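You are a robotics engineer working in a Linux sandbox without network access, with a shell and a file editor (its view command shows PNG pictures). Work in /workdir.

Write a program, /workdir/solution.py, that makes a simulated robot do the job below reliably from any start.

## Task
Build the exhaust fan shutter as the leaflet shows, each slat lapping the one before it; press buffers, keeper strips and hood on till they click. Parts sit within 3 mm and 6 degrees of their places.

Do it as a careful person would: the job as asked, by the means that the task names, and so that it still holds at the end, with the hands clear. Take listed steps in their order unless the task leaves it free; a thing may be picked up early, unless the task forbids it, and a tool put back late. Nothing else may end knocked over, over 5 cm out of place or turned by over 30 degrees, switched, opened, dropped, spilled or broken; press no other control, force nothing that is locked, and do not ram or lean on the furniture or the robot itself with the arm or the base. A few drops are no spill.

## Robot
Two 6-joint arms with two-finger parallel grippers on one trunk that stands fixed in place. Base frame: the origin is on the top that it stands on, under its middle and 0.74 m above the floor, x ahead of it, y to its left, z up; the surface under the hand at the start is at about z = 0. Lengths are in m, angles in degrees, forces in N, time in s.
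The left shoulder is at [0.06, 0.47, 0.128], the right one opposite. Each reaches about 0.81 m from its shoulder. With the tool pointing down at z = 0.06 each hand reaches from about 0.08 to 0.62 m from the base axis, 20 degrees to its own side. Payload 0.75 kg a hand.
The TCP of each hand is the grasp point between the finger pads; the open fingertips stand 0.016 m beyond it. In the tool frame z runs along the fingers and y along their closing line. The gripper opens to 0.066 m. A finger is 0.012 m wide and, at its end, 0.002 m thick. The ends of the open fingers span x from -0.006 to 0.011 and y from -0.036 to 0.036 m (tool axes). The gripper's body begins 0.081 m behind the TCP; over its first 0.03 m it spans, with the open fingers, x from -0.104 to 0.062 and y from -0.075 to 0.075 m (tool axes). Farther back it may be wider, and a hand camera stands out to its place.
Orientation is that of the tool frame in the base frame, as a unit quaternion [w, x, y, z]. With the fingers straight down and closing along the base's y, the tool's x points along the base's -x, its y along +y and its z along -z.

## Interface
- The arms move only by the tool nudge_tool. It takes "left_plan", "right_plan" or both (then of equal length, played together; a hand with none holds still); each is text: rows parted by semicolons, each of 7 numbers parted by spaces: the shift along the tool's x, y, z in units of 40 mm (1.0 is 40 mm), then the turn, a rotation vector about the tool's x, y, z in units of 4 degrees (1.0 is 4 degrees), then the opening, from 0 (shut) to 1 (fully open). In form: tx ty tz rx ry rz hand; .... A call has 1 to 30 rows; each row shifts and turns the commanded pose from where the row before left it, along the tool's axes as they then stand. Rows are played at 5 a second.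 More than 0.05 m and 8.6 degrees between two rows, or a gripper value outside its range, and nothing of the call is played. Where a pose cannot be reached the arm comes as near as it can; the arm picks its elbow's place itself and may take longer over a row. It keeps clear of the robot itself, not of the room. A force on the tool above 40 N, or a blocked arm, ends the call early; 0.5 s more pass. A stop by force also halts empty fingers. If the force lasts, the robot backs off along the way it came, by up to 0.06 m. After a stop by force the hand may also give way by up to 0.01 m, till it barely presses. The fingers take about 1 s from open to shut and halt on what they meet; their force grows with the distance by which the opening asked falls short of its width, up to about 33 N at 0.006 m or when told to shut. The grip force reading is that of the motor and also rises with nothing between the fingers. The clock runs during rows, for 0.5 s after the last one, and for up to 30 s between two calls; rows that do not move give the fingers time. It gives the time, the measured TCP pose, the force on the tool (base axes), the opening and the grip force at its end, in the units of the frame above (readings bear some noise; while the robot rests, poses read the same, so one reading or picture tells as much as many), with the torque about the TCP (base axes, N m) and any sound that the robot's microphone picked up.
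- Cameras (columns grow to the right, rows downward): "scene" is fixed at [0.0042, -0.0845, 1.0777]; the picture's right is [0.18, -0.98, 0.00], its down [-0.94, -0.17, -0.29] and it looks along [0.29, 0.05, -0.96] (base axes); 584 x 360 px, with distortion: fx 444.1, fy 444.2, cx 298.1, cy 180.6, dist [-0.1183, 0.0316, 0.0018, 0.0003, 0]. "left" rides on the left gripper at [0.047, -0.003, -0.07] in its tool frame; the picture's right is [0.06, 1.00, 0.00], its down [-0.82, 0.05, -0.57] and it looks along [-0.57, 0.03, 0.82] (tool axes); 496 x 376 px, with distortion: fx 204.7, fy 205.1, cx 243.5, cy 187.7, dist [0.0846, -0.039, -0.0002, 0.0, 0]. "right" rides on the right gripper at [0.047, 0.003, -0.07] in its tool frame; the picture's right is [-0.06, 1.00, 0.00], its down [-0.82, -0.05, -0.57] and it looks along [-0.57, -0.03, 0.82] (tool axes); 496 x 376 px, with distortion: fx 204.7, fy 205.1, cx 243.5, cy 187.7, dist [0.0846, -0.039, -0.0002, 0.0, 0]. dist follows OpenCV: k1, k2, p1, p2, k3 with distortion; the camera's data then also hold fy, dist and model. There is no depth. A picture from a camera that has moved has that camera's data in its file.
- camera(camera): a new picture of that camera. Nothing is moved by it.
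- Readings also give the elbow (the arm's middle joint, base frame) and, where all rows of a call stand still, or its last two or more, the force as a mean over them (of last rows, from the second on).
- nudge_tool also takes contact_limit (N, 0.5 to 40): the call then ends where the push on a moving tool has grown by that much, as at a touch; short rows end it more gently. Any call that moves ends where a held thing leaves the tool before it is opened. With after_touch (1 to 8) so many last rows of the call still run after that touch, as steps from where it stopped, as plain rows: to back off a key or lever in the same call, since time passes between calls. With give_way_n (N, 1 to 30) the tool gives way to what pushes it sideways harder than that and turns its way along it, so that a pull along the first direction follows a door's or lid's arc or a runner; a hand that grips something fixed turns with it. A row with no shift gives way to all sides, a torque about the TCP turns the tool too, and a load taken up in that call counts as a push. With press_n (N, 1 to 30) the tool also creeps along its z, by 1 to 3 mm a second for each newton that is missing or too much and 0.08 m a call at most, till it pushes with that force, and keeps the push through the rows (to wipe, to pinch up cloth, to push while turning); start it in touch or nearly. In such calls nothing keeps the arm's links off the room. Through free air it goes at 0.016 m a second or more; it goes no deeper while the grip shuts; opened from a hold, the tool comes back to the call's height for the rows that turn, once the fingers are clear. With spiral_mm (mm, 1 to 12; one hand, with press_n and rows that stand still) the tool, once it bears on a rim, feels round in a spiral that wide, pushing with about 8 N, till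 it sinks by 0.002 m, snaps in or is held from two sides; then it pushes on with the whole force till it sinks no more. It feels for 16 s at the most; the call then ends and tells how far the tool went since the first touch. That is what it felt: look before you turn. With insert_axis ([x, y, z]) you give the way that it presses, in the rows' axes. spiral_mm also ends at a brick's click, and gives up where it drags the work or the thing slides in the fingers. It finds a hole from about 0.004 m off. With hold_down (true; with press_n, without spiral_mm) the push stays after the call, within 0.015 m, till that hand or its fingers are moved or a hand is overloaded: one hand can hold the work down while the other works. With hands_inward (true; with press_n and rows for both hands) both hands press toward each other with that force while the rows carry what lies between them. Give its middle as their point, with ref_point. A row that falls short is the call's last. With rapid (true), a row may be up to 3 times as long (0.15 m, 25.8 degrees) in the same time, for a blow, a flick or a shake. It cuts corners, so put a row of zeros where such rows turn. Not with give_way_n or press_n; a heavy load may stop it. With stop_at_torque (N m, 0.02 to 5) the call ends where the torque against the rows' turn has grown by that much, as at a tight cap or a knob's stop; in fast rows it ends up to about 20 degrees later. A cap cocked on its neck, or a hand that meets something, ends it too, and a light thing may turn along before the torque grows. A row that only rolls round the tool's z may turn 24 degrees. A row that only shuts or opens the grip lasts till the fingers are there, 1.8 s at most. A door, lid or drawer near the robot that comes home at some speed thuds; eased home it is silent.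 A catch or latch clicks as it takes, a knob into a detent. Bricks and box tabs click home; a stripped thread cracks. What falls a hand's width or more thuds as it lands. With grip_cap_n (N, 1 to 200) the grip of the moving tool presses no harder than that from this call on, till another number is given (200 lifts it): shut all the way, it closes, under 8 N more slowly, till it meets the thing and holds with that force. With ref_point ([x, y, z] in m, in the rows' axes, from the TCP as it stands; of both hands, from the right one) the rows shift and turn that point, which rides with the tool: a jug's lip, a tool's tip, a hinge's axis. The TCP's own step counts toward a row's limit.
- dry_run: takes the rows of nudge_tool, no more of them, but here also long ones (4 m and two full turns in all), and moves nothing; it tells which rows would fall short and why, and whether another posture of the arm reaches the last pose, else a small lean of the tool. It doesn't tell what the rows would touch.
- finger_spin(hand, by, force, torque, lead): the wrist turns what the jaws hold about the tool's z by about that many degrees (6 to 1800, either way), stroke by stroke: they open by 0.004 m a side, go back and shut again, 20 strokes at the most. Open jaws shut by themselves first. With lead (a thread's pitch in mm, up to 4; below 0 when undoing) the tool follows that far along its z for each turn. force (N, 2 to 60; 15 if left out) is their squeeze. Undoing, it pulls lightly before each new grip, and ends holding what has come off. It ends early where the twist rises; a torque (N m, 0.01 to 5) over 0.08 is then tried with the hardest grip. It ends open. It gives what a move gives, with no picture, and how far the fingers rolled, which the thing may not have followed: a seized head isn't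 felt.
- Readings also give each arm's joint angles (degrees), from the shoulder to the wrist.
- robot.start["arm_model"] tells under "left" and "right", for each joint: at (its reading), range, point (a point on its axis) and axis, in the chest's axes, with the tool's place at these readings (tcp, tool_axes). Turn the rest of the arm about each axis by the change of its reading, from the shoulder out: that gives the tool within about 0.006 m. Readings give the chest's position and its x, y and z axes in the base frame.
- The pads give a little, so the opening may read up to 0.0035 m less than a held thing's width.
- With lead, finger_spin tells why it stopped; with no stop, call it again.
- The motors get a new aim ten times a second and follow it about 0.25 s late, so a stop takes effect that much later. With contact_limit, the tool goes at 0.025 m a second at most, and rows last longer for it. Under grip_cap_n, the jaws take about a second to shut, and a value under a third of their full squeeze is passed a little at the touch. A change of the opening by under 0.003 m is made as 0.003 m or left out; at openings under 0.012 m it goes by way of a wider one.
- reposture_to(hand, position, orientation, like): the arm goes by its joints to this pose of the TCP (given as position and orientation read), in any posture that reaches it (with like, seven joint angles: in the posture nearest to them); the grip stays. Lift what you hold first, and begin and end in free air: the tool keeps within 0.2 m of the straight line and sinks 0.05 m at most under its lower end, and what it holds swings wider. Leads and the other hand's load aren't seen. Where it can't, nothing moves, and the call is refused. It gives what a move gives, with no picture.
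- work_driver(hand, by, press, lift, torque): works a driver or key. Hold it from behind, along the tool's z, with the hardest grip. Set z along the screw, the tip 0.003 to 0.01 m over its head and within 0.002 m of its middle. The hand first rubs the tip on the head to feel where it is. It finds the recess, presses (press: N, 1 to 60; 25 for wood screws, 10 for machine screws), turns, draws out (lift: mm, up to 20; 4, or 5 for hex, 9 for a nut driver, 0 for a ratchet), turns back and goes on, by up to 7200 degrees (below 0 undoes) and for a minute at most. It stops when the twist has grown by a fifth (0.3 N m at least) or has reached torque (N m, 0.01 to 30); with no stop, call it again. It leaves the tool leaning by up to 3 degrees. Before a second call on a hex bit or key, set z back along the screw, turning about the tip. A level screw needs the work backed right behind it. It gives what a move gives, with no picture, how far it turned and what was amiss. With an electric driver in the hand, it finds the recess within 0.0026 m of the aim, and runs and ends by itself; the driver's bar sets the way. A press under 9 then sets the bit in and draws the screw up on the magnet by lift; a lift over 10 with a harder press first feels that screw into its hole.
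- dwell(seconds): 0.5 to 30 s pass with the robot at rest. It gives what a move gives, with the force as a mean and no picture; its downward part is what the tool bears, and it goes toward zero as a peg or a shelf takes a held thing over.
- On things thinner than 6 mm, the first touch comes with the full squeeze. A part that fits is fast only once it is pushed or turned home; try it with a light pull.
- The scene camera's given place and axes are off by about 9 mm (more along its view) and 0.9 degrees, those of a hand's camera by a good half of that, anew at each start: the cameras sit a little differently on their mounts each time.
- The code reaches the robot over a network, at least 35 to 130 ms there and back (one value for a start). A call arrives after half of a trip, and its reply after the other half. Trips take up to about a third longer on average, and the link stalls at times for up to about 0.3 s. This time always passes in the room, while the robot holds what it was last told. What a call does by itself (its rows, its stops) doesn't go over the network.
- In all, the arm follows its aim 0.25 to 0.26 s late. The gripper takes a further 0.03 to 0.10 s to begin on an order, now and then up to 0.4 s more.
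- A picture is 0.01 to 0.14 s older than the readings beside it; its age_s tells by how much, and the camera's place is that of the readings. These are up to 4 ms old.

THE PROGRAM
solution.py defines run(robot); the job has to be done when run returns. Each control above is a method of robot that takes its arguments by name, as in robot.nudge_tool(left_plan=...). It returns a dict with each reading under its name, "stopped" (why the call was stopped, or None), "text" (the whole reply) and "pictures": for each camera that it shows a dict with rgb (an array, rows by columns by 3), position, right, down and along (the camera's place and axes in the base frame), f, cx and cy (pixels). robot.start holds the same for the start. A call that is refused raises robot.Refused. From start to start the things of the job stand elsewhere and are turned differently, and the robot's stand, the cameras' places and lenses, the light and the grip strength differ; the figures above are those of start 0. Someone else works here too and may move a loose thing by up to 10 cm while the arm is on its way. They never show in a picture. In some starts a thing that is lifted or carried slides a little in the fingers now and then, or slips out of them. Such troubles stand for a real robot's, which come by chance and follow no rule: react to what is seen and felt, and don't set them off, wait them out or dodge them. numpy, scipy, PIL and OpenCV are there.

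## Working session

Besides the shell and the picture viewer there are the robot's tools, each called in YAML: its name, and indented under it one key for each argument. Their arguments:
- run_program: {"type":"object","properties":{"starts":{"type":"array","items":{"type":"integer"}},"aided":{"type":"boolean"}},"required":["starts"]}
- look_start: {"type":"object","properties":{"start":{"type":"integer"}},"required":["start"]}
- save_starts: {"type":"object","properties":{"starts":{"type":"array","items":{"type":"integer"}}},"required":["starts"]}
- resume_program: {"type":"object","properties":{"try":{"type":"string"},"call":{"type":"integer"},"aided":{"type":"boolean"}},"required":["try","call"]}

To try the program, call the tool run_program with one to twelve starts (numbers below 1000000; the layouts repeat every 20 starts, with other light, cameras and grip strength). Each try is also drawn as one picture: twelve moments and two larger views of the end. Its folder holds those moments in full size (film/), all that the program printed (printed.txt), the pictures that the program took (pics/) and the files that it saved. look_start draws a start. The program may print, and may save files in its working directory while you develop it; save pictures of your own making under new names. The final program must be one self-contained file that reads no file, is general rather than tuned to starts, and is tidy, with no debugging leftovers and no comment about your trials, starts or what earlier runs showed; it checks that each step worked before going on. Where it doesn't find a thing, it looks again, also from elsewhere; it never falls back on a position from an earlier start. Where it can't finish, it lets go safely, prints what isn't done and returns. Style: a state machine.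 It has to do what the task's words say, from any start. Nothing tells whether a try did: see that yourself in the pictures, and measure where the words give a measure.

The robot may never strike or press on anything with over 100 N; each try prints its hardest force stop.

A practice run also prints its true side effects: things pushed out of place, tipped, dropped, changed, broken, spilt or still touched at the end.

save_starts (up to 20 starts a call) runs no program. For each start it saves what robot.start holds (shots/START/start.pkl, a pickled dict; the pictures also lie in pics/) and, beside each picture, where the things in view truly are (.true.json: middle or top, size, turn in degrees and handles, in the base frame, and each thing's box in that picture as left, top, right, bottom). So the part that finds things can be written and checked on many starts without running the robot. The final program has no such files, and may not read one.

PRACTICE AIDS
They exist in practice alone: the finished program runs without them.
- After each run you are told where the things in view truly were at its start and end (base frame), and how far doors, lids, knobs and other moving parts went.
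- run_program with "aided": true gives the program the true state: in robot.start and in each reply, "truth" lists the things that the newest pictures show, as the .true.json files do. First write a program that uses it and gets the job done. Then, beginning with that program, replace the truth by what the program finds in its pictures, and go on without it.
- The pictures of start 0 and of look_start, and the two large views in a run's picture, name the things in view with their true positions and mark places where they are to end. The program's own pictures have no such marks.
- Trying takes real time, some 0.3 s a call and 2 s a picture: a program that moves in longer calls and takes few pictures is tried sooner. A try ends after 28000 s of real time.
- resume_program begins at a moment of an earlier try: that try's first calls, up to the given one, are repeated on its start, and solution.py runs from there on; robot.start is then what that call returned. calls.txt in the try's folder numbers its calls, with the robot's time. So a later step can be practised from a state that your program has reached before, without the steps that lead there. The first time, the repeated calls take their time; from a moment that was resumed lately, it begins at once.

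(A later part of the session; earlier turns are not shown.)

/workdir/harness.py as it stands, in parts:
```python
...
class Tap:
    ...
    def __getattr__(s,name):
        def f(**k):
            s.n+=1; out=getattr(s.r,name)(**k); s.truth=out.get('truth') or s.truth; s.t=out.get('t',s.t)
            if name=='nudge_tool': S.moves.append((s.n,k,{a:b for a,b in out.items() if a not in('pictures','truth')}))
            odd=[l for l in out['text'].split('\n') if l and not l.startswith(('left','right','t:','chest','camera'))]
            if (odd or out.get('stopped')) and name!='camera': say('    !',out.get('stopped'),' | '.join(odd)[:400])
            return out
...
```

View /workdir/runs/024_start0/film.png

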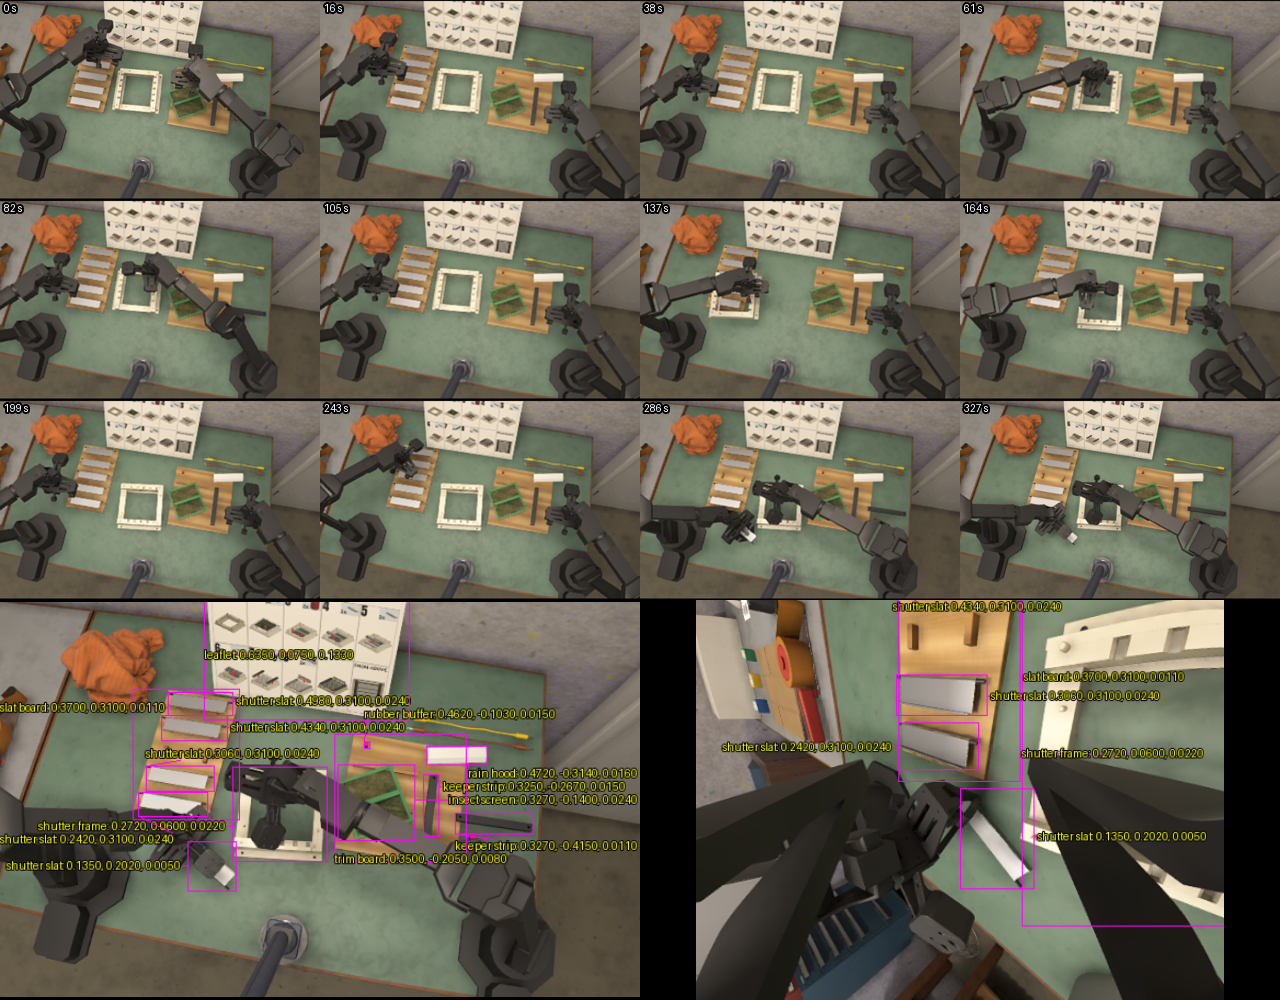

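```bash
cd /workdir && cat src/scene.py src/seek.py src/world.py
```

```text
from src.seek import *

CELL = 2.5 * MM
MAT_TOP = 1.5 * MM
CLUTTER_TOP = 0.022
LEAFLET_LEAN = 0.4
FRAME_BULK = Shape([box(-109, 109, -99, 99, 0, 6, ""), box(-93, 93, -99, 99, 0, 44, "")])
# The camera's pole and the arms' own feet: x, y, radius and height.
POSTS = np.array([(0, 0, 0.06, 1.0), (0.06, 0.47, 0.075, 0.2), (0.06, -0.47, 0.075, 0.2)])


class Scene:
    """What is known of the table: the frame with the parts seated in it, the bare ground and the leaflet."""

    def __init__(self, world):
        self.world, self.frame, self.seated, self.assembly = world, None, [], FRAME.shape
        self.spots = grid(*TABLE, CELL)
        self.mat, self.board, self.paper, self.screen = np.zeros((4,) + self.spots.shape[:2], np.float32)
        self.leaflet_foot = np.full(self.spots.shape[1], 9.0)

    def add_seated(self, kind, T):
        self.seated.append((kind, T))
        self.assembly = Shape(FRAME.solids + [moved(solid, at) for part, at in self.seated for solid in part.solids])

    def over_frame(self, points, margin=0.0):
        if self.frame is None:
            return np.zeros(points.shape[:-1], bool)
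        local = (points[..., :2] - self.frame.T[:2, 3]) @ self.frame.T[:2, :2]
        return np.all(np.abs(local) < FRAME.size[:2] / 2 + margin, -1)

    def chart(self, view):
        """Notes where a view shows bare mat, bare board, paper and the screen. What earlier views showed there fades."""
        for layer, tint, level in ((self.mat, "mat", MAT_TOP), (self.board, "wood", BOARD_TOP), (self.paper, "pale", 0),
                                   (self.screen, "green", 0.02)):
            found, seen = tint_at(view, tint, self.spots, level)
            if layer is self.screen:
                found = cv2.morphologyEx(cv2.medianBlur(found * seen, 3), cv2.MORPH_CLOSE, np.ones((27, 27)))
            if self.frame:
                near = seen & self.over_frame(self.spots, 0.07)
                eye, *spots = apply(inv(self.frame.T), np.vstack([view.camera[:3, 3], np.insert(self.spots[near], 2, level, 1)]))
                seen[near] = FRAME_BULK.cast(eye, np.reshape(spots, (-1, 3)) - eye)[0] > 1
            layer[seen] = np.maximum(0.7 * layer, found)[seen]
            layer[self.over_frame(self.spots, 3 * MM)] = tint == "mat"

    def chart_anew(self, views):
        for layer in (self.mat, self.board, self.paper, self.screen):
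            layer[:] = 0
        for view in views:
            self.chart(view)
        sheet = cv2.blur(self.paper * (np.maximum(self.mat, self.board) < 0.5), (9, 9)) > 0.35
        sheet = cv2.morphologyEx(sheet.astype(np.uint8), cv2.MORPH_CLOSE, np.ones((9, 9)))
        sheet = cv2.morphologyEx(sheet, cv2.MORPH_OPEN, np.ones((33, 49)))
        self.leaflet_foot = minimum_filter1d(np.where(sheet.any(0), self.spots[sheet.argmax(0), 0, 0], 9), 9)

    def cells(self, points):
        return tuple(np.clip(np.round((points[:, :2] - TABLE[0]) / CELL).astype(int), 0, np.array(self.mat.shape) - 1).T)

    def ground(self, points):
        """The height of what lies under some points, the frame left aside."""
        mat, board, screen = (ramp(layer[self.cells(points)], 0.15, 0.45) for layer in (self.mat, self.board, self.screen))
        return np.maximum(board * BOARD_TOP + (1 - board) * (1 - mat) * CLUTTER_TOP, screen * CLUTTER_TOP)

    def open_space(self):
        """How far each cell is from the boards and the screen."""
        taken = cv2.morphologyEx((np.maximum(self.board, self.screen) > 0.4).astype(np.uint8), cv2.MORPH_OPEN, np.ones((3, 3)))
        return (cv2.distanceTransform(1 - taken, cv2.DIST_L2, 5) - cv2.distanceTransform(taken, cv2.DIST_L2, 5)) * CELL

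    def elbow_room(self, points):
        """How far points stay from the tall things."""
        leaflet = self.leaflet_foot[self.cells(points)[1]] + LEAFLET_LEAN * points[:, 2] - points[:, 0] - 0.01
        posts = np.maximum(np.linalg.norm(points[:, None, :2] - POSTS[:, :2], axis=2) - POSTS[:, 2], points[:, 2:] - POSTS[:, 3])
        return np.minimum(leaflet, posts.min(1))

    def room(self, points):
        """How far points stay from everything."""
        room = points[:, 2] - self.ground(points)
        near = self.over_frame(points, 0.01)
        if near.any():
            built = self.assembly.clearance(apply(inv(self.frame.T), points[near]))
            room[near] = np.minimum(room[near], np.maximum(built, points[near, 2] - FRAME.size[2] - 0.03))
        return np.minimum(room, self.elbow_room(points))

    def blockers(self, view):
        return [(self.assembly, inv(view.camera) @ self.frame.T)] if self.frame else []

    def is_loose(self, lead):
        """Whether a lead can be anything but the frame or a part that is seated in it."""
        if lead.kind is FRAME or not self.over_frame(lead.point):
            return True
        seats = [(self.frame.T @ T)[:2, 3] for kind, T in self.seated if kind is lead.kind]
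        return lead.kind.shape.tint != "pale" and all(np.linalg.norm(lead.point[:2] - seat) > 0.025 for seat in seats)

    def sight(self, view, kind, place, blockers, least=0.68):
        """Looks for a thing at its place in a view, and learns from it. Tells whether it was there."""
        T, cov = self.world.expect(view, place)
        fit = view.fit(kind.shape, T, 2 * cov, blockers, 0.76)
        note("  sight", kind.name, view, kind, fit, T)  #DEV
        there = worth(fit) > least and fit.count >= 25
        if there:
            self.world.add(view, place, fit)
        return there

    def sight_frame(self, view, blockers=()):
        """Finds the frame in a view, close by or a little way off."""
        for shift in (0, 8, 20):
            place = Place(self.frame.T, spread(shift, 0.2, 0.05, shift / 2)) if shift else self.frame
            frame = inv(view.camera) @ place.T
            if self.sight(view, FRAME, place, [(kind.shape, frame @ T) for kind, T in self.seated] + list(blockers), 0.68 + 0.003 * shift):
                self.frame = place
                return True
        return False

    def touch_frame(self):
        """The frame has been touched and may have crept."""
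        self.frame = Place(pose(turn(Z, heading(self.frame.T)), self.frame.T[:3, 3] * (1, 1, 0)), spread(2, 0.2, 0.05, 1))
from src.hand import *

TABLE = np.array([[0.05, -0.64], [0.70, 0.64]])
UNSEEN = 0.25


def grid(low, high, cell):
    return np.stack(np.meshgrid(*(np.arange(a, b, cell) for a, b in zip(low, high)), indexing="ij"), -1)


def tint_at(view, tint, spots, level, blur=0.0):
    """A tint as the view shows it at some spots of a level, and which of them it shows at all."""
    points = np.concatenate([spots, np.full(spots.shape[:-1] + (1,), level)], -1)
    camera = view.camera
    pixels = view.project(apply(inv(camera), points))
    steep = np.linalg.norm(spots - camera[:2, 3], axis=-1) < 1.5 * (camera[2, 3] - level)
    return view.read(view.tint(tint, blur), pixels), view.shows(pixels) & steep


def templates(shape, cell):
    """For each yaw, a filter that answers to the shape's tint within its outline from above, and to none around it."""
    middle = (shape.corners.min(0) + shape.corners.max(0)) / 2
    half = int((np.linalg.norm(np.ptp(shape.corners, axis=0)[:2]) / 2 + 0.02) / cell)
    spots = grid([-half, -half], [half + 1, half + 1], 1) * cell + middle[:2]
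    met = shape.cast(5 * Z, np.c_[spots.reshape(-1, 2), np.full(spots[..., 0].size, -5)])[1]
    inside = (shape.tints[met] == shape.tint).reshape(spots.shape[:2])
    away = cv2.distanceTransform((~inside).astype(np.uint8), cv2.DIST_L2, 3) * cell
    around = (away > 0.004) & (away < 0.018)
    kernel = (inside / inside.sum() - around / around.sum()).astype(np.float32)
    return [(yaw, cv2.warpAffine(kernel, cv2.getRotationMatrix2D((half, half), yaw, 1), kernel.shape))
            for yaw in (np.arange(0, 180, 6.0) if half * cell > 0.04 else [0.0])]


def leads(view, kind, near=None):
    """Spots at which a view has something of a kind's tint and outline, the likeliest first."""
    cell, level = (2 * MM if kind is BUFFER else 3 * MM), 0.007 + kind.size[2] / 2
    spots = grid(*(TABLE if near is None else (near[:2] - 0.24, near[:2] + 0.24)), cell)
    tint, seen = tint_at(view, kind.shape.tint, spots, level)
    tint = np.where(seen, tint, UNSEEN).astype(np.float32)
    yaws, kernels = zip(*templates(kind.shape, cell))
    scores = np.array([cv2.GaussianBlur(cv2.filter2D(tint, -1, kernel), (0, 0), 0.8) for kernel in kernels])
    best, found = scores.max(0), []
    if near is not None:
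        best[np.linalg.norm(spots - near[:2], axis=2) > 0.12] = 0
    while len(found) < 8 and best.max() > 0.27:
        at = np.unravel_index(best.argmax(), best.shape)
        lead = SimpleNamespace(kind=kind, score=best[at], point=np.r_[spots[at], level], yaw=yaws[scores[:, at[0], at[1]].argmax()])
        local = (spots - spots[at]) @ turn(Z, lead.yaw)[:2, :2]
        best[np.all(np.abs(local) < kind.size[:2] * (0.75, 0.5) + 0.006, 2)] = 0
        found.append(lead)
    return found


def merit(view, kind, fit):
    """A fit's worth, less something if the part's pins are not where it puts them."""
    if fit is None:
        return 0
    pixels = view.project(apply(fit.T, kind.pins))
    black = view.read(view.tint("black"), pixels)[view.shows(pixels)]
    return worth(fit) - 0.15 * np.sum(1 - black) / max(len(black), 1)


def resting(kind, R, middle, shift, lax=1):
    """The place of a part that lies about as R turns it, with its middle known to `shift` mm; `lax` times as loosely as usual."""
    if kind is FRAME:
        return Place(pose(R, middle * (1, 1, 0)), spread(shift, 0.2, 0.05, 4))
    doubt = spread(shift, shift, 1, 15 if kind is BUFFER else 4)
    across = unit(np.cross(Z, R[:, 0] + 1e-3 * R[:, 2]))
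    axes = np.c_[np.cross(across, Z), across]
    doubt[3:, 3:] += axes @ np.diag((lax * np.radians(kind.wobble)) ** 2) @ axes.T
    return Place(pose(R, middle - R @ kind.middle), doubt)


def try_rest(world, view, kind, point, R, blockers, lax):
    """Fits a kind, turned by R, at the point of a lead."""
    camera = view.camera
    ray = (point - camera[:3, 3]) / (camera[2, 3] - point[2])
    middle = point + ray * (point[2] - (kind is not FRAME) * 0.007 - np.ptp(kind.shape.corners @ R[2]) / 2)
    T, cov = world.expect(view, resting(kind, R, middle, 1, lax))
    ray = camera[:3, :3].T @ ray
    sideways = 1.5 * MM if kind is BUFFER else 4 * MM
    cov = block_diag(lax * sideways ** 2 * np.eye(3) + (lax * 9 * MM) ** 2 * np.outer(ray, ray), cov[3:, 3:])
    return view.fit(kind.shape, T, cov, blockers)


def hollowness(view, T, end):
    """How much darker than its rim the middle of one end face of a buffer at T is."""
    around = np.linspace(0, 2 * np.pi, 12, endpoint=False)
    rings = np.array([np.c_[r * np.cos(around), r * np.sin(around), np.full(12, 6 + 6 * end)] for r in (1.0, 4.2)]) * MM
    middle, rim = np.median(view.read(view.image, view.project(apply(T, rings)))[..., 0], 1)
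    return np.log((rim + 8) / (middle + 8))
from src.body import *

# What one picture's reckoned camera pose may be off by, however well the arm's errors are known.
VIEW_NOISE = np.diag(np.repeat([0.4 * MM, np.radians(0.12)], 3) ** 2)
SHAPE_NOISE = np.diag(np.repeat([0.3 * MM, np.radians(0.2)], 3) ** 2)


def spread(shift, height, tilt, yaw):
    """The covariance of a pose, from its uncertainties in mm and degrees."""
    return np.diag(np.r_[np.array([shift, shift, height]) * MM, np.radians([tilt, tilt, yaw])] ** 2)


def both(R):
    return np.kron(np.eye(2), R)


class Place:
    """Where a thing stands for as long as nothing moves it."""

    def __init__(self, T, doubt):
        self.T, self.guess, self.doubt, self.cov, self.slot = T, T, doubt, doubt, None


class World:
    """Estimates the arms' errors and the places of things together, from all that the cameras have seen."""

    def __init__(self, bodies):
        self.bodies, self.places, self.sightings = bodies, [], []
        self.cov = np.diag(np.tile(ERROR_SPREAD, len(bodies)) ** 2)

    def columns(self, stance):
        return len(ERROR_SPREAD) * self.bodies.index(stance.body) + np.arange(len(ERROR_SPREAD))

    def model(self, stance, place):
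        """A place's pose in the camera's axes, its slopes by the arm's errors and by the place, and its noise."""
        camera = stance.body.camera(stance.q)
        into = both(camera[:3, :3].T)
        lever = np.eye(6)
        lever[:3, 3:] = -skew(place.T[:3, 3] - camera[:3, 3])
        return inv(camera) @ place.T, np.c_[-into @ lever @ stance.slopes, into], into @ lever @ VIEW_NOISE @ lever.T @ into.T

    def expect(self, view, place):
        """A place's pose in the camera's axes, and the covariance of that."""
        T, slopes, noise = self.model(view.stance, place)
        columns = self.columns(view.stance)
        if place.slot is None:
            cov = block_diag(self.cov[np.ix_(columns, columns)], place.doubt)
        else:
            columns = np.r_[columns, place.slot]
            cov = self.cov[np.ix_(columns, columns)]
        return T, slopes @ cov @ slopes.T + noise

    def add(self, view, place, fit):
        if place.slot is None:
            place.slot = len(self.bodies) * len(ERROR_SPREAD) + 6 * len(self.places) + np.arange(6)
            self.places.append(place)
        self.sightings.append((view.stance, place, fit))
        self.solve()

    def solve(self):
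        count = len(self.bodies) * len(ERROR_SPREAD)
        for turn_number in range(5):
            normal = block_diag(np.diag(np.tile(ERROR_SPREAD, len(self.bodies)) ** -2), *(np.linalg.inv(p.doubt) for p in self.places))
            pull = normal @ np.concatenate([-b.errors for b in self.bodies] + [gap(p.guess, p.T) for p in self.places])
            for stance, place, fit in self.sightings:
                T, slopes, noise = self.model(stance, place)
                miss = gap(fit.measured, T)
                weight = np.linalg.solve(fit.information @ (noise + SHAPE_NOISE) + np.eye(6), fit.information)
                fit.chi = miss @ weight @ miss  #DEV
                if turn_number or fit is not self.sightings[-1][2]:
                    weight = weight / (1 + miss @ weight @ miss / 25)
                columns = np.r_[self.columns(stance), place.slot]
                normal[np.ix_(columns, columns)] += slopes.T @ weight @ slopes
                pull[columns] += slopes.T @ weight @ miss
            self.cov = np.linalg.inv(normal)
            step = self.cov @ pull
            for body, part in zip(self.bodies, np.split(step[:count], len(self.bodies))):
                body.errors = body.errors + part
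            for place in self.places:
                place.T, place.cov = nudged(place.T, step[place.slot]), self.cov[np.ix_(place.slot, place.slot)]
            if turn_number and np.abs(step).max() < 1e-3:
                break
```

```bash
cd /workdir && cat sh.py && python sh.py 024_start10 3 0.6 '0093*' '0095*exam*' '0097*' '0114*' '0135*' '0133*exam*'
```

```text
import sys,glob,cv2,numpy as np
from dev import sheet
run=sys.argv[1]; cols=int(sys.argv[2]); sc=float(sys.argv[3])
ims=[]
for p in sys.argv[4:]:
    for f in sorted(glob.glob(f'/workdir/runs/{run}*/{p}*.jpg')+glob.glob(f'/workdir/runs/{run}*/{p}*.png')+glob.glob(f'/workdir/runs/{run}*/dbg/{p}*.jpg')):
        im=cv2.imread(f)[:,:,::-1]; im=cv2.resize(im,None,fx=sc,fy=sc,interpolation=cv2.INTER_AREA if sc<1 else cv2.INTER_CUBIC).copy()
        cv2.putText(im,f.split('/')[-1][:-4],(3,14),0,0.5,(255,255,0),1,cv2.LINE_AA); ims.append(im)
sheet(ims,cols); print(len(ims))
6
```

View /workdir/v/m.png

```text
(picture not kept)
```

```bash
cd /workdir && for s in 14; do echo == $s; awk '/STATE next_part/{f=1} f' runs/024_start$s/detail.txt | cut -c1-200 | grep -v vantage | head -190; done
```

```text
== 14
88 STATE next_part frame 0 t=183.2 real=292
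88 STATE find hood 0 t=183.2 real=292
88   leads [(0.89, [0.428, -0.223]), (0.77, [0.356, 0.257]), (0.75, [0.293, 0.257]), (0.73, [0.419, 0.26]), (0.73, [0.227, 0.254])]
90   examine hood 0.85 90 [62. 89. 57. 49. 50. 48. 38. 49.] W0.89 m0.90 w0.81 c0.96 s0.7 n341
92   examine hood 0.748 90 [69. 98. 46. 46. 30. 40. 43. 30.] W0.98 m0.98 w0.96 c1.00 s0.9 n247
92   sight hood W0.90 m0.91 w0.83 c0.94 s0.8 n341 [ 0.3  0.2  0.6  0.3 -0.1 -0.2]
92 STATE pick hood 0 t=194.5 real=307
92   pick right 1.63 -1 0.024 0 0.013 sunk 0
94   sight hood W0.96 m0.96 w0.93 c0.99 s0.5 n264 [ 0.2  0.  -0.  -0.  -0.   0.1]
99       lower 36.2 [ 1.64  0.63 36.12  1.13 -1.   -0.24] F [ 2.4  1.5 -0.5]
100       lower 33.8 [ 0.77 -0.37 33.74  1.1  -0.99 -0.27] F [ 3.6  2.3 -0.8]
101       lower 30.9 [-0.73 -0.35 30.79  1.45 -0.87  0.02] F [ 3.   2.3 -0.4]
102       lower 26.4 [ 0.01 -1.52 26.3   1.48 -1.48  0.07] F [2.8 3.  0. ]
103       lower 19.8 [-1.07 -2.36 19.71  0.96 -0.82  0.05] F [-1.4 -0.8  0.3]
104       lower 19 [ 0.42 -0.07 18.91  1.41 -1.34 -0.08] F [0.5 0.8 1.2]
105       lower 14.3 [ 0.2  -0.11 14.18  1.05 -0.96  0.08] F [-1.1 -1.1 -0.3]
106       lower 11.3 [-0.79 -0.55 11.21  0.87 -0.63  0.3 ] F [-1.1  0.1  0.1]
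107       lower 7.5 [-0.16 -0.14  7.45  0.69 -0.78  0.26] F [0.6 1.2 0.9]
108       lower 3.82 [-0.93 -0.31  3.78  0.5  -0.45  0.24] F [-0.5 -0.3  0.1]
109       lower 1.49 [ 0.02 -0.26  1.45  0.47 -0.62  0.3 ] F [ 0.1 -0.1  1.6]
110       lower 0.78 [ 0.21 -0.19  0.74  0.47 -0.63  0.2 ] F [-0.6  0.   0.3]
111       lower -0.312 [ 0.33 -0.1  -0.35  0.47 -0.63  0.19] F [-0.8  0.8  1.3]
112   grip 17 18.2
114   held W0.90 m0.92 w0.78 c0.97 s0.6 n285 [-0.3  0.1  0.9  0.2 -0.5 -0.3]
114 STATE route hood 0 t=219.2 real=342
114   route 0 12.1
114 STATE insert hood 0 t=219.2 real=342
118   held W0.69 m0.72 w0.41 c0.94 s1.7 n252 [-1.2 -1.3  1.5 -1.  -0.9  0.8]
118   held W0.68 m0.68 w0.41 c0.95 s1.3 n283 [ 0.  -2.4  5.  -2.4 -3.8  0.4]
118   sight frame W0.92 m0.91 w0.85 c1.00 s0.3 n387 [ 0.1  0.1  0.  -0.1  0.  -0. ]
118   off [[-1.6, -27.0, 36.2], [-1.4, -27.1, 43.0]]
127   held W0.67 m0.70 w0.39 c0.96 s2.8 n260 [-1.1  0.7  0.5 -0.6  2.4  0.2]
127   held W0.69 m0.73 w0.42 c0.91 s2.1 n269 [-0.4  0.2  4.1  4.7  0.5 -0.2]
127   sight frame W0.93 m0.95 w0.87 c0.99 s2.0 n200 [-0.2 -0.4  0.3 -0.4 -0.1  0. ]
127   off [[-0.0, -2.0, 20.2], [-0.0, -1.7, 19.5]]
128     ! stopped in row 2 (right hand): the force on the tool passed its limit at 40 N (the readings are from after the stop); the commanded pose is now the measured one stops so far: 1, the hardest 
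128 PRINT hood, insert: the right arm was stopped: stopped in row 2 (right hand): the force on the tool passed its limit at 40 N (the readings are from after the stop); the commanded pose is now the m
128 STATE recover hood 0 t=246.5 real=391
129     ! None stops so far: 1, the hardest at 40 N
130     ! None stops so far: 1, the hardest at 40 N
130 STATE set_down hood 0 t=248.9 real=395
130   parking 1.26 [[-0.   -1.    0.    0.22] [-1.    0.    0.   -0.24] [ 0.    0.   -1.    0.02] [ 0.    0.    0.    1.  ]]
131     ! None stops so far: 1, the hardest at 40 N
132     ! None stops so far: 1, the hardest at 40 N
133     ! None stops so far: 1, the hardest at 40 N
133       lower 13.7 [-0.24  0.04 13.73 -0.08  0.2  -0.05] F [-0.4 -0.3  1. ]
134     ! None stops so far: 1, the hardest at 40 N
134       lower 10.1 [-0.64 -0.55 10.04 -0.51  0.55 -0.09] F [-0.4 -1.4  0.8]
135     ! None stops so far: 1, the hardest at 40 N
135       lower 8.7 [1.41 0.33 8.71 0.17 0.04 0.68] F [-0.2  0.5  2.9]
136     ! None stops so far: 1, the hardest at 40 N
136       lower 6.31 [ 1.23 -0.17  6.31 -0.01  0.19  0.49] F [ 0.  -0.3  2.3]
137     ! None stops so far: 1, the hardest at 40 N
137       lower 5.23 [ 0.81 -0.26  5.22 -0.2   0.32  0.24] F [-1.1 -2.3  9.9]
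138     ! None stops so far: 1, the hardest at 40 N
139     ! None stops so far: 1, the hardest at 40 N
140     ! None stops so far: 1, the hardest at 40 N
141     ! None stops so far: 1, the hardest at 40 N
141 STATE find hood 0 t=268.1 real=429
141   leads [(0.76, [0.356, 0.257]), (0.75, [0.293, 0.257]), (0.73, [0.227, 0.254]), (0.73, [0.419, 0.26]), (0.71, [0.167, 0.251])]
142     ! None stops so far: 1, the hardest at 40 N
143   examine hood 0.852 90 [78. 48. 32. 40. 37. 40. 41. 33.] W0.78 m0.82 w0.56 c0.93 s0.8 n211
144     ! None stops so far: 1, the hardest at 40 N
145   examine hood 0.752 90 [93. 63. 48. 41. 39. 32. 26. 48.] W0.93 m0.93 w0.86 c0.98 s0.8 n252
145   sight hood W0.84 m0.89 w0.72 c0.84 s0.7 n212 [ 0.1 -0.6 -0.  -0.1 -0.2 -0.2]
145 STATE pick hood 0 t=280.4 real=451
145   pick right 0 -1 0.024 0 0.013 sunk 0
146     ! None stops so far: 1, the hardest at 40 N
147   sight hood W0.93 m0.95 w0.83 c1.00 s1.2 n256 [-0.2 -0.1  0.6  0.6  0.2 -0. ]
148     ! None stops so far: 1, the hardest at 40 N
149     ! None stops so far: 1, the hardest at 40 N
149       lower 33.3 [-1.58  0.34 33.25 -0.76  0.77 -0.33] F [-0.1 -0.9  0.5]
150     ! None stops so far: 1, the hardest at 40 N
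150       lower 29.6 [ 0.04  0.64 29.57 -0.21  0.01 -0.1 ] F [0.3 0.5 0.5]
151     ! None stops so far: 1, the hardest at 40 N
151       lower 27.1 [ 0.7   0.6  27.16  0.33 -0.31 -0.01] F [0.3 1.  0.9]
152     ! None stops so far: 1, the hardest at 40 N
152       lower 20.9 [-0.15 -1.31 20.83 -0.42  0.08 -0.06] F [0.7 0.1 0.6]
153     ! None stops so far: 1, the hardest at 40 N
153       lower 18.1 [ 0.88 -0.25 18.05 -0.28  0.05 -0.  ] F [-0.3 -0.1  1.1]
154     ! None stops so far: 1, the hardest at 40 N
154       lower 14.6 [ 0.27  0.2  14.6  -0.41  0.52  0.14] F [-0.5  0.1  2.1]
155     ! None stops so far: 1, the hardest at 40 N
155       lower 11 [ 0.56  0.58 10.94 -0.61  0.67  0.1 ] F [-0.2  0.9  0.1]
156     ! None stops so far: 1, the hardest at 40 N
156       lower 6.44 [-1.05 -1.94  6.4  -0.58  0.66  0.03] F [0.  0.7 1. ]
157     ! None stops so far: 1, the hardest at 40 N
157       lower 1.84 [-0.42 -0.84  1.81 -0.37  0.54 -0.03] F [-0.3  0.6  1.8]
158     ! None stops so far: 1, the hardest at 40 N
158       lower -1.74 [-0.28 -0.93 -1.79 -0.65  0.73  0.08] F [-0.5 -0.2  2. ]
159     ! None stops so far: 1, the hardest at 40 N
159   grip 17 18.1
160     ! None stops so far: 1, the hardest at 40 N
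161   held W0.87 m0.91 w0.74 c0.93 s0.4 n282 [ 0.4  0.2 -0.3  0.5 -0.1 -0.4]
161 STATE route hood 0 t=303.0 real=484
161   route 0 12.1
161 STATE insert hood 0 t=303.0 real=485
162     ! None stops so far: 1, the hardest at 40 N
163   held W0.76 m0.78 w0.52 c0.99 s0.4 n282 [-0.  -0.1  0.6 -0.2 -0.1 -0. ]
163   sight frame W0.89 m0.89 w0.78 c0.99 s0.7 n348 [-0.3  0.1  0.1 -0.   0.   0.1]
163   off [[-2.4, -26.1, 34.0], [-2.4, -25.6, 33.7]]
164     ! None stops so far: 1, the hardest at 40 N
165     ! None stops so far: 1, the hardest at 40 N
166     ! None stops so far: 1, the hardest at 40 N
167     ! None stops so far: 1, the hardest at 40 N
168     ! None stops so far: 1, the hardest at 40 N
169     ! None stops so far: 1, the hardest at 40 N
170     ! None stops so far: 1, the hardest at 40 N
171     ! None stops so far: 1, the hardest at 40 N
172   held W0.84 m0.86 w0.67 c0.98 s0.5 n273 [ 0.1 -0.1 -0.3 -0.1 -0.3  0. ]
172   sight frame W0.95 m0.95 w0.94 c0.98 s1.7 n239 [-0.2  0.1 -0.  -0.3 -0.1 -0. ]
172   off [[-1.3, -1.3, 12.0], [-1.3, -1.4, 12.4]]
173     ! None stops so far: 1, the hardest at 40 N
174     ! None stops so far: 1, the hardest at 40 N
175     ! None stops so far: 1, the hardest at 40 N
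176     ! None stops so far: 1, the hardest at 40 N
177     ! None stops so far: 1, the hardest at 40 N
178     ! None stops so far: 1, the hardest at 40 N
179   held W0.81 m0.85 w0.55 c0.98 s0.6 n281 [-0.1  0.  -0.4 -0.   0.4  0.1]
179   sight frame W0.93 m0.94 w0.90 c0.96 s1.3 n223 [ 0.2 -0.1 -0.2 -0.2 -0.1  0. ]
179   off [[0.3, -0.3, 12.2], [0.3, -1.0, 11.7]]
180     ! None stops so far: 1, the hardest at 40 N
181     ! None stops so far: 1, the hardest at 40 N
182     ! None stops so far: 1, the hardest at 40 N
183     ! None stops so far: 1, the hardest at 40 N
184     ! None stops so far: 1, the hardest at 40 N
185     ! None stops so far: 1, the hardest at 40 N
186   held W0.78 m0.85 w0.48 c0.99 s1.5 n279 [ 0.4 -0.3  1.  -0.3 -0.9 -0.2]
186   sight frame W0.93 m0.95 w0.90 c0.99 s2.3 n232 [-0.2  0.1 -0.1 -0.2 -0.3 -0.2]
186   off [[-0.2, 0.5, 13.6], [-0.2, 0.7, 14.0]]
187     ! None stops so far: 1, the hardest at 40 N
187       lower 10.5 [ 0.88  0.43 10.69  1.57 -0.45 -0.02] F [-0.1 -1.9  0.1]
188     ! None stops so far: 1, the hardest at 40 N
188       lower 7.31 [ 0.11 -0.99  7.32  0.99 -0.02 -0.13] F [-0.6 -1.7  0.2]
189     ! None stops so far: 1, the hardest at 40 N
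189       lower 5.94 [ 0.13 -0.92  5.81  1.02  0.33 -0.14] F [-0.7 -0.8  0.4]
190     ! None stops so far: 1, the hardest at 40 N
190       lower 3.46 [ 0.24 -0.96  3.26  0.89  0.54 -0.04] F [-1.3 -0.8  1. ]
191     ! None stops so far: 1, the hardest at 40 N
191       lower 2.83 [ 0.49 -0.31  2.79  0.33  0.11 -0.01] F [-1.2 -2.4  4.3]
192     ! None stops so far: 1, the hardest at 40 N
192       lower 2.64 [ 0.79 -0.1   2.6   0.31  0.11 -0.01] F [-2.4 -3.6  5.5]
193   held W0.89 m0.89 w0.79 c0.99 s0.5 n282 [-0.2  0.2 -0.5 -0.1  0.8  0.1]
193   sight frame W0.94 m0.95 w0.91 c0.98 s1.7 n230 [-0.1 -0.  -0.2 -0.3 -0.3 -0.2]
193   off [[-1.0, 0.1, 2.8], [-1.0, -0.3, 1.4]]
193 STATE release hood 0 t=338.4 real=556
194     ! None stops so far: 1, the hardest at 40 N
194       press 12 [1.4 3.8 8.3] [277.29 -47.53  52.  ]
195     ! None stops so far: 1, the hardest at 40 N
195       press 20 [ 2.   2.6 16.8] [277.19 -47.82  51.81]
196     ! None heard: snap | stops so far: 1, the hardest at 40 N
196       press 28 [ 2.3  4.  20.4] [277.2  -47.71  51.33]
197     ! None stops so far: 1, the hardest at 40 N
198     ! None stops so far: 1, the hardest at 40 N
199     ! None stops so far: 1, the hardest at 40 N
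200     ! None stops so far: 1, the hardest at 40 N
200 STATE check hood 0 t=349.9 real=578
201     ! None stops so far: 1, the hardest at 40 N
202   sight frame W0.94 m0.94 w0.89 c1.00 s0.7 n486 [ 0.1 -0.7  0.3  0.1 -0.1 -0.1]
202   seated W0.88 m0.87 w0.81 c1.00 s1.3 n214 [ 0.2  0.7 -0.1  0.9  0.8  0.1]
202   check [[-0.2, -0.6, 0.5], [-0.2, -0.8, -0.7]] 1.17 0
202 STATE next_part hood 0 t=352.2 real=583
202 STATE find keeper strip 1 t=352.2 real=583
202   leads [(0.87, [0.275, -0.316]), (0.79, [0.305, -0.394]), (0.6, [0.698, -0.223]), (0.58, [0.698, -0.439]), (0.46, [0.698, -0.148])]
203     ! None stops so far: 1, the hardest at 40 N
204     ! None stops so far: 1, the hardest at 40 N
205     ! None stops so far: 1, the hardest at 40 N
206   examine keeper strip 0.901 0 [86. 81. 74.] W0.86 m0.92 w0.83 c0.77 s0.5 n211
207     ! None stops so far: 1, the hardest at 40 N
208   examine keeper strip 0.884 0 [93. 63. 73.] W0.93 m0.96 w0.92 c0.90 s0.3 n151
208   sight keeper strip W0.86 m0.92 w0.82 c0.78 s0.7 n211 [-0.2  0.7 -0.5 -0.  -0.5  0. ]
208 STATE pick keeper strip 1 t=376.7 real=618
208   pick right 4.74 -1 0.038 -28 0.013 sunk 0
209     ! None stops so far: 1, the hardest at 40 N
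210   sight keeper strip W0.89 m0.93 w0.87 c0.81 s0.6 n114 [-0.7 -0.2  0.3 -0.1  0.1 -0.1]
211     ! None stops so far: 1, the hardest at 40 N
212     ! None stops so far: 1, the hardest at 40 N
212       lower 10.9 [ 0.12 -0.36 10.94 -0.35  0.28 -0.35] F [0.5 0.7 1.1]
213     ! None stops so far: 1, the hardest at 40 N
213       lower 6.44 [-0.86 -0.38  6.51 -0.77  1.01  0.01] F [-0.2 -0.7  1. ]
214     ! None stops so far: 1, the hardest at 40 N
214       lower 3.22 [ 0.11  0.95  3.29 -1.04  1.13  0.6 ] F [-0.4 -0.1  2. ]
215     ! None stops so far: 1, the hardest at 40 N
215       lower -0.566 [ 0.85 -0.33 -0.48 -1.38  1.41 -0.1 ] F [-1.  -0.2  0.3]
216     ! None stops so far: 1, the hardest at 40 N
216   grip 16.8 18.2
217     ! None stops so far: 1, the hardest at 40 N
218   held W0.93 m0.95 w0.87 c0.95 s0.6 n189 [ 0.8  0.6 -0.3  0.8 -0.4  0.3]
218 STATE route keeper strip 1 t=390.3 real=639
218   route inf 12.2
```

```bash
cd /workdir && sed -i "s/not l.startswith(('left','right','t:','chest','camera'))/not l.startswith(('left','right','t:','chest','camera','stops so far'))/" harness.py && python sh.py 024_start14 3 0.6 '0114*held*' '0118*held*' '0127*held*' '0163*held*'; awk '/^218 /{f=1} f' runs/024_start14/detail.txt | cut -c1-200 | grep -v -e vantage -e 'None stops so' | head -150
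```

```text
6
218   held W0.93 m0.95 w0.87 c0.95 s0.6 n189 [ 0.8  0.6 -0.3  0.8 -0.4  0.3]
218 STATE route keeper strip 1 t=390.3 real=639
218   route inf 12.2
218 STATE set_down keeper strip 1 t=390.3 real=639
218   parking 5.16 [[-0.   -1.    0.    0.42] [-0.88  0.    0.47  0.01] [-0.47  0.   -0.88  0.02] [ 0.    0.    0.    1.  ]]
221       lower 12.9 [-1.54  1.02 12.91 -0.28  0.34 -0.04] F [-0.8  0.2  0.7]
222       lower 9.29 [-0.65  0.61  9.3  -0.26  0.04 -0.32] F [1.9 0.5 0.7]
223       lower 7.09 [ 0.04 -0.05  7.11 -0.23 -0.58  0.06] F [ 0.3 -0.3  0.6]
224       lower 4.52 [-0.17 -0.24  4.52  0.05 -0.46 -0.45] F [ 0.5 -0.1  5. ]
225       lower 4.07 [-0.05 -0.04  4.05  0.33 -0.53 -0.47] F [ 0.6 -0.3  8. ]
229 STATE find keeper strip 1 t=409.4 real=670
229   leads [(0.79, [0.305, -0.394]), (0.59, [0.698, -0.223]), (0.58, [0.698, -0.439]), (0.46, [0.698, -0.148]), (0.45, [0.344, -0.64])]
232   examine keeper strip 0.874 90 [85. 72. 67.] W0.85 m0.91 w0.82 c0.77 s0.7 n268
235   examine keeper strip 0.884 90 [94. 82. 82.] W0.94 m0.94 w0.89 c1.00 s1.5 n210
235   sight keeper strip W0.80 m0.89 w0.79 c0.76 s3.7 n268 [ 0.6  0.  -2.3  2.  -5.1 -0.2]
235 STATE pick keeper strip 1 t=429.4 real=704
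235   pick left 1.77 1 0.038 0 0.013 sunk 0
238   sight keeper strip W0.93 m0.93 w0.91 c0.95 s0.8 n179 [-0.1 -0.1 -0.3  0.5 -0.2 -0. ]
240       lower 10.4 [ 0.07 -0.06 10.38 -0.18  0.08  0.18] F [0.1 0.5 1.5]
241       lower 6.87 [-0.34 -0.12  6.88 -0.2   0.21  0.11] F [0.1 0.6 0.9]
242       lower 2.59 [-0.2  -0.09  2.63 -0.52 -0.1   0.13] F [-0.1 -0.5  0.7]
243       lower 0.391 [ 0.98  0.15  0.42 -0.44 -0.5  -0.02] F [-0.1 -0.2  1.4]
244   grip 16.8 18.2
246   held W0.89 m0.92 w0.87 c0.84 s0.4 n178 [-0.5 -0.1  0.5  0.2  1.6 -0.2]
246 STATE route keeper strip 1 t=449.4 real=739
246   route 1.95 12.2
246 STATE insert keeper strip 1 t=449.4 real=739
248   held W0.89 m0.92 w0.87 c0.86 s0.2 n178 [ 0.  -0.2  0.1  0.2 -0.1  0. ]
248   sight frame W0.89 m0.89 w0.82 c0.95 s0.7 n397 [ 0.1 -0.2 -0.2  0.1 -0.1  0.2]
248   off [[-29.3, -1.6, 37.6], [-29.0, -1.7, 36.3]]
254     ! stopped in row 2 (left hand): the force on the tool passed its limit at 40 N (the readings are from after the stop); the commanded pose is now the measured one stops so far: 2, the hardest a
254 PRINT keeper strip, insert: the left arm was stopped: stopped in row 2 (left hand): the force on the tool passed its limit at 40 N (the readings are from after the stop); the commanded pose is now
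254 STATE recover keeper strip 1 t=460.3 real=763
256 STATE set_down keeper strip 1 t=462.7 real=767
256   parking 1.74 [[-1.    0.    0.    0.21] [ 0.    1.    0.    0.38] [ 0.    0.   -1.    0.02] [ 0.    0.    0.    1.  ]]
259       lower 14 [ 0.67 -1.12 13.98 -0.14  0.11 -0.08] F [ 0.2 -0.8  1.3]
260       lower 11.3 [ 0.58  1.21 11.25  0.18  0.48  0.03] F [-0.3  0.   1.2]
261       lower 9.52 [ 1.25  0.92  9.48  0.22  0.55 -0.06] F [0.  1.  0.6]
262       lower 7.73 [ 0.8   0.7   7.69  0.2   0.55 -0.17] F [1.9 0.4 5.9]
263       lower 5.62 [ 0.82  0.07  5.62 -0.12 -0.   -0.38] F [2.3 0.8 5.3]
264       lower 2.3 [-0.55  0.58  2.27  0.12  0.44  0.09] F [2.3 0.7 7.9]
265       lower 1.99 [-0.53  0.61  1.95  0.19  0.46  0.08] F [-5.   5.1 26.2]
269 STATE find keeper strip 1 t=483.2 real=800
269   leads [(0.79, [0.305, -0.394]), (0.59, [0.698, -0.223]), (0.58, [0.698, -0.439]), (0.47, [0.698, -0.148]), (0.45, [0.344, -0.64])]
271   examine keeper strip 0.845 0 [95. 74. 77.] W0.95 m0.96 w0.94 c0.93 s0.8 n153
273   examine keeper strip 0.88 0 [92. 75. 76.] W0.92 m0.92 w0.84 c1.00 s0.7 n159
273   sight keeper strip W0.92 m0.92 w0.85 c1.00 s0.8 n159 [ 0.4 -0.4  0.5 -0.3  0.6  0.1]
273 STATE pick keeper strip 1 t=496.7 real=822
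273   pick left 1.83 -1 0.038 0 0.013 sunk 0.000302
275   sight keeper strip W0.96 m0.96 w0.94 c0.99 s1.4 n176 [-0.2  0.4  1.   0.2  0.7 -0.1]
277       lower 11 [-0.69  0.13 10.9   0.05  0.85  0.36] F [ 0.4 -0.6  0.9]
278       lower 6.61 [-0.15 -1.57  6.61 -0.34 -0.02  0.36] F [ 0.2 -0.3  1.4]
279       lower 1.44 [-0.84  0.28  1.4   0.39  0.53  0.05] F [ 0.9 -0.7  1.5]
280       lower -0.742 [-0.55  1.03 -0.8   0.62  0.86  0.41] F [ 0.  -0.4  0.3]
281   grip 16.8 18.2
283   held W0.94 m0.94 w0.91 c0.96 s0.6 n177 [ 0.1 -0.9 -0.5  0.2 -0.3 -1. ]
283 STATE route keeper strip 1 t=508.6 real=845
283   route 1.76 12.1
283 STATE insert keeper strip 1 t=508.6 real=845
285   held W0.91 m0.93 w0.90 c0.91 s0.3 n174 [-0.  -0.1 -0.3 -0.1  0.7  0.2]
285   sight frame W0.89 m0.89 w0.84 c0.95 s0.6 n356 [ 0.1  0.1 -0.4  0.1 -0.  -0.1]
285   off [[-28.6, -3.8, 27.9], [-29.3, -3.8, 31.7]]
290   held W0.91 m0.93 w0.90 c0.88 s0.5 n177 [ 0.1  0.3  0.2 -0.1  0.2  0.3]
290   sight frame W0.77 m0.79 w0.55 c0.96 s1.4 n202 [-0.  -0.5  0.1  0.  -0.   0.3]
290   off [[-0.2, -1.0, 10.8], [-0.2, -1.0, 11.0]]
297   held W0.90 m0.92 w0.89 c0.88 s0.5 n177 [ 0.1 -0.4 -0.1  0.1 -0.2  0.1]
297   sight frame W0.84 m0.86 w0.70 c0.97 s1.2 n193 [-0.1 -0.5 -0.1 -0.1  0.   0.2]
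297   off [[0.9, 0.1, 12.6], [0.8, 0.1, 11.7]]
304   held W0.90 m0.92 w0.88 c0.88 s0.7 n179 [ 0.1  0.4 -0.3 -0.4 -0.2  0. ]
304   sight frame W0.84 m0.85 w0.69 c0.98 s1.1 n187 [ 0.  -0.1 -0.3 -0.   0.   0.2]
304   off [[1.4, 0.3, 11.8], [0.8, 0.3, 10.5]]
305       lower 11.3 [-0.67 -0.11 11.06 -0.42 -0.96 -0.  ] F [-0.5  0.   0.5]
306       lower 9.16 [ 0.13  0.49  9.06 -0.18 -0.75 -0.07] F [-0.6  0.3  0.5]
307       lower 8.07 [ 0.04  0.25  7.89 -0.3  -0.62 -0.04] F [-0.8  0.3  1.9]
308       lower 6.38 [-0.13 -0.03  6.2  -0.29 -0.6   0.03] F [ 0.2 -0.1  0.1]
309       lower 4.23 [-0.04 -0.29  4.08 -0.25 -0.56 -0.03] F [-0.3  0.3  0.7]
310       lower 2.44 [-0.53 -0.    2.39 -0.07 -0.38  0.05] F [-0.8 -0.2  1.5]
311       lower 1.54 [-0.61 -0.11  1.51 -0.05 -0.37  0.12] F [-1.3  1.   2.9]
312       lower 1.34 [-0.32 -1.09  1.21 -0.23 -0.53 -0.03] F [-1.6  2.7  5.5]
313   held W0.88 m0.90 w0.84 c0.89 s0.3 n176 [ 0.1 -0.   0.4  0.3 -0.1  0.1]
313   sight frame W0.80 m0.85 w0.56 c0.97 s0.4 n158 [-0.1 -0.6  0.   0.   0.1  0.1]
313   off [[0.0, 0.4, 1.6], [-0.1, 0.4, 1.9]]
313 STATE release keeper strip 1 t=541.5 real=914
314       press 12 [-0.6  4.2  5.7] [174.5   71.76  54.66]
315       press 20 [-0.5  0.1 15.4] [174.4   71.74  54.24]
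316       press 28 [-0.1  1.4 21.7] [174.4   71.74  54.26]
317       press 36 [-1.1  2.9 27.1] [174.5   71.91  54.07]
318     ! None heard: snap | stops so far: 2, the hardest at 40 N
318       press 43.7 [-0.8  4.5 30.6] [174.28  72.35  53.23]
321 PRINT keeper strip, release: a pose is out of reach
321 STATE recover keeper strip 1 t=554.5 real=942
324 STATE find keeper strip 1 t=558.6 real=948
324   leads [(0.79, [0.305, -0.394]), (0.59, [0.698, -0.223]), (0.59, [0.698, -0.436]), (0.47, [0.698, -0.148]), (0.45, [0.344, -0.64])]
327   examine keeper strip 0.638 90 [0 0 0] no fit
329   examine keeper strip 0.733 90 [65. 71. 69.] W0.65 m0.73 w0.28 c0.88 s1.2 n53
332   examine keeper strip 0.719 90 [96. 91. 84.] W0.96 m0.97 w0.90 c1.00 s0.6 n43
335   examine keeper strip 0.593 90 [91.  0.  0.] W0.91 m0.90 w0.85 c1.00 s0.1 n20
335 STATE pick keeper strip 1 t=589.1 real=989
335   pick left 3.22 1 0.038 -20 0.013 sunk 0
337   sight keeper strip W0.84 m0.92 w0.87 c0.67 s1.1 n22 [ 0.1 -0.3 -0.8  1.3  4.   0.7]
337 PRINT keeper strip, pick: it is not where it was
337 STATE recover keeper strip 1 t=596.2 real=1000
```

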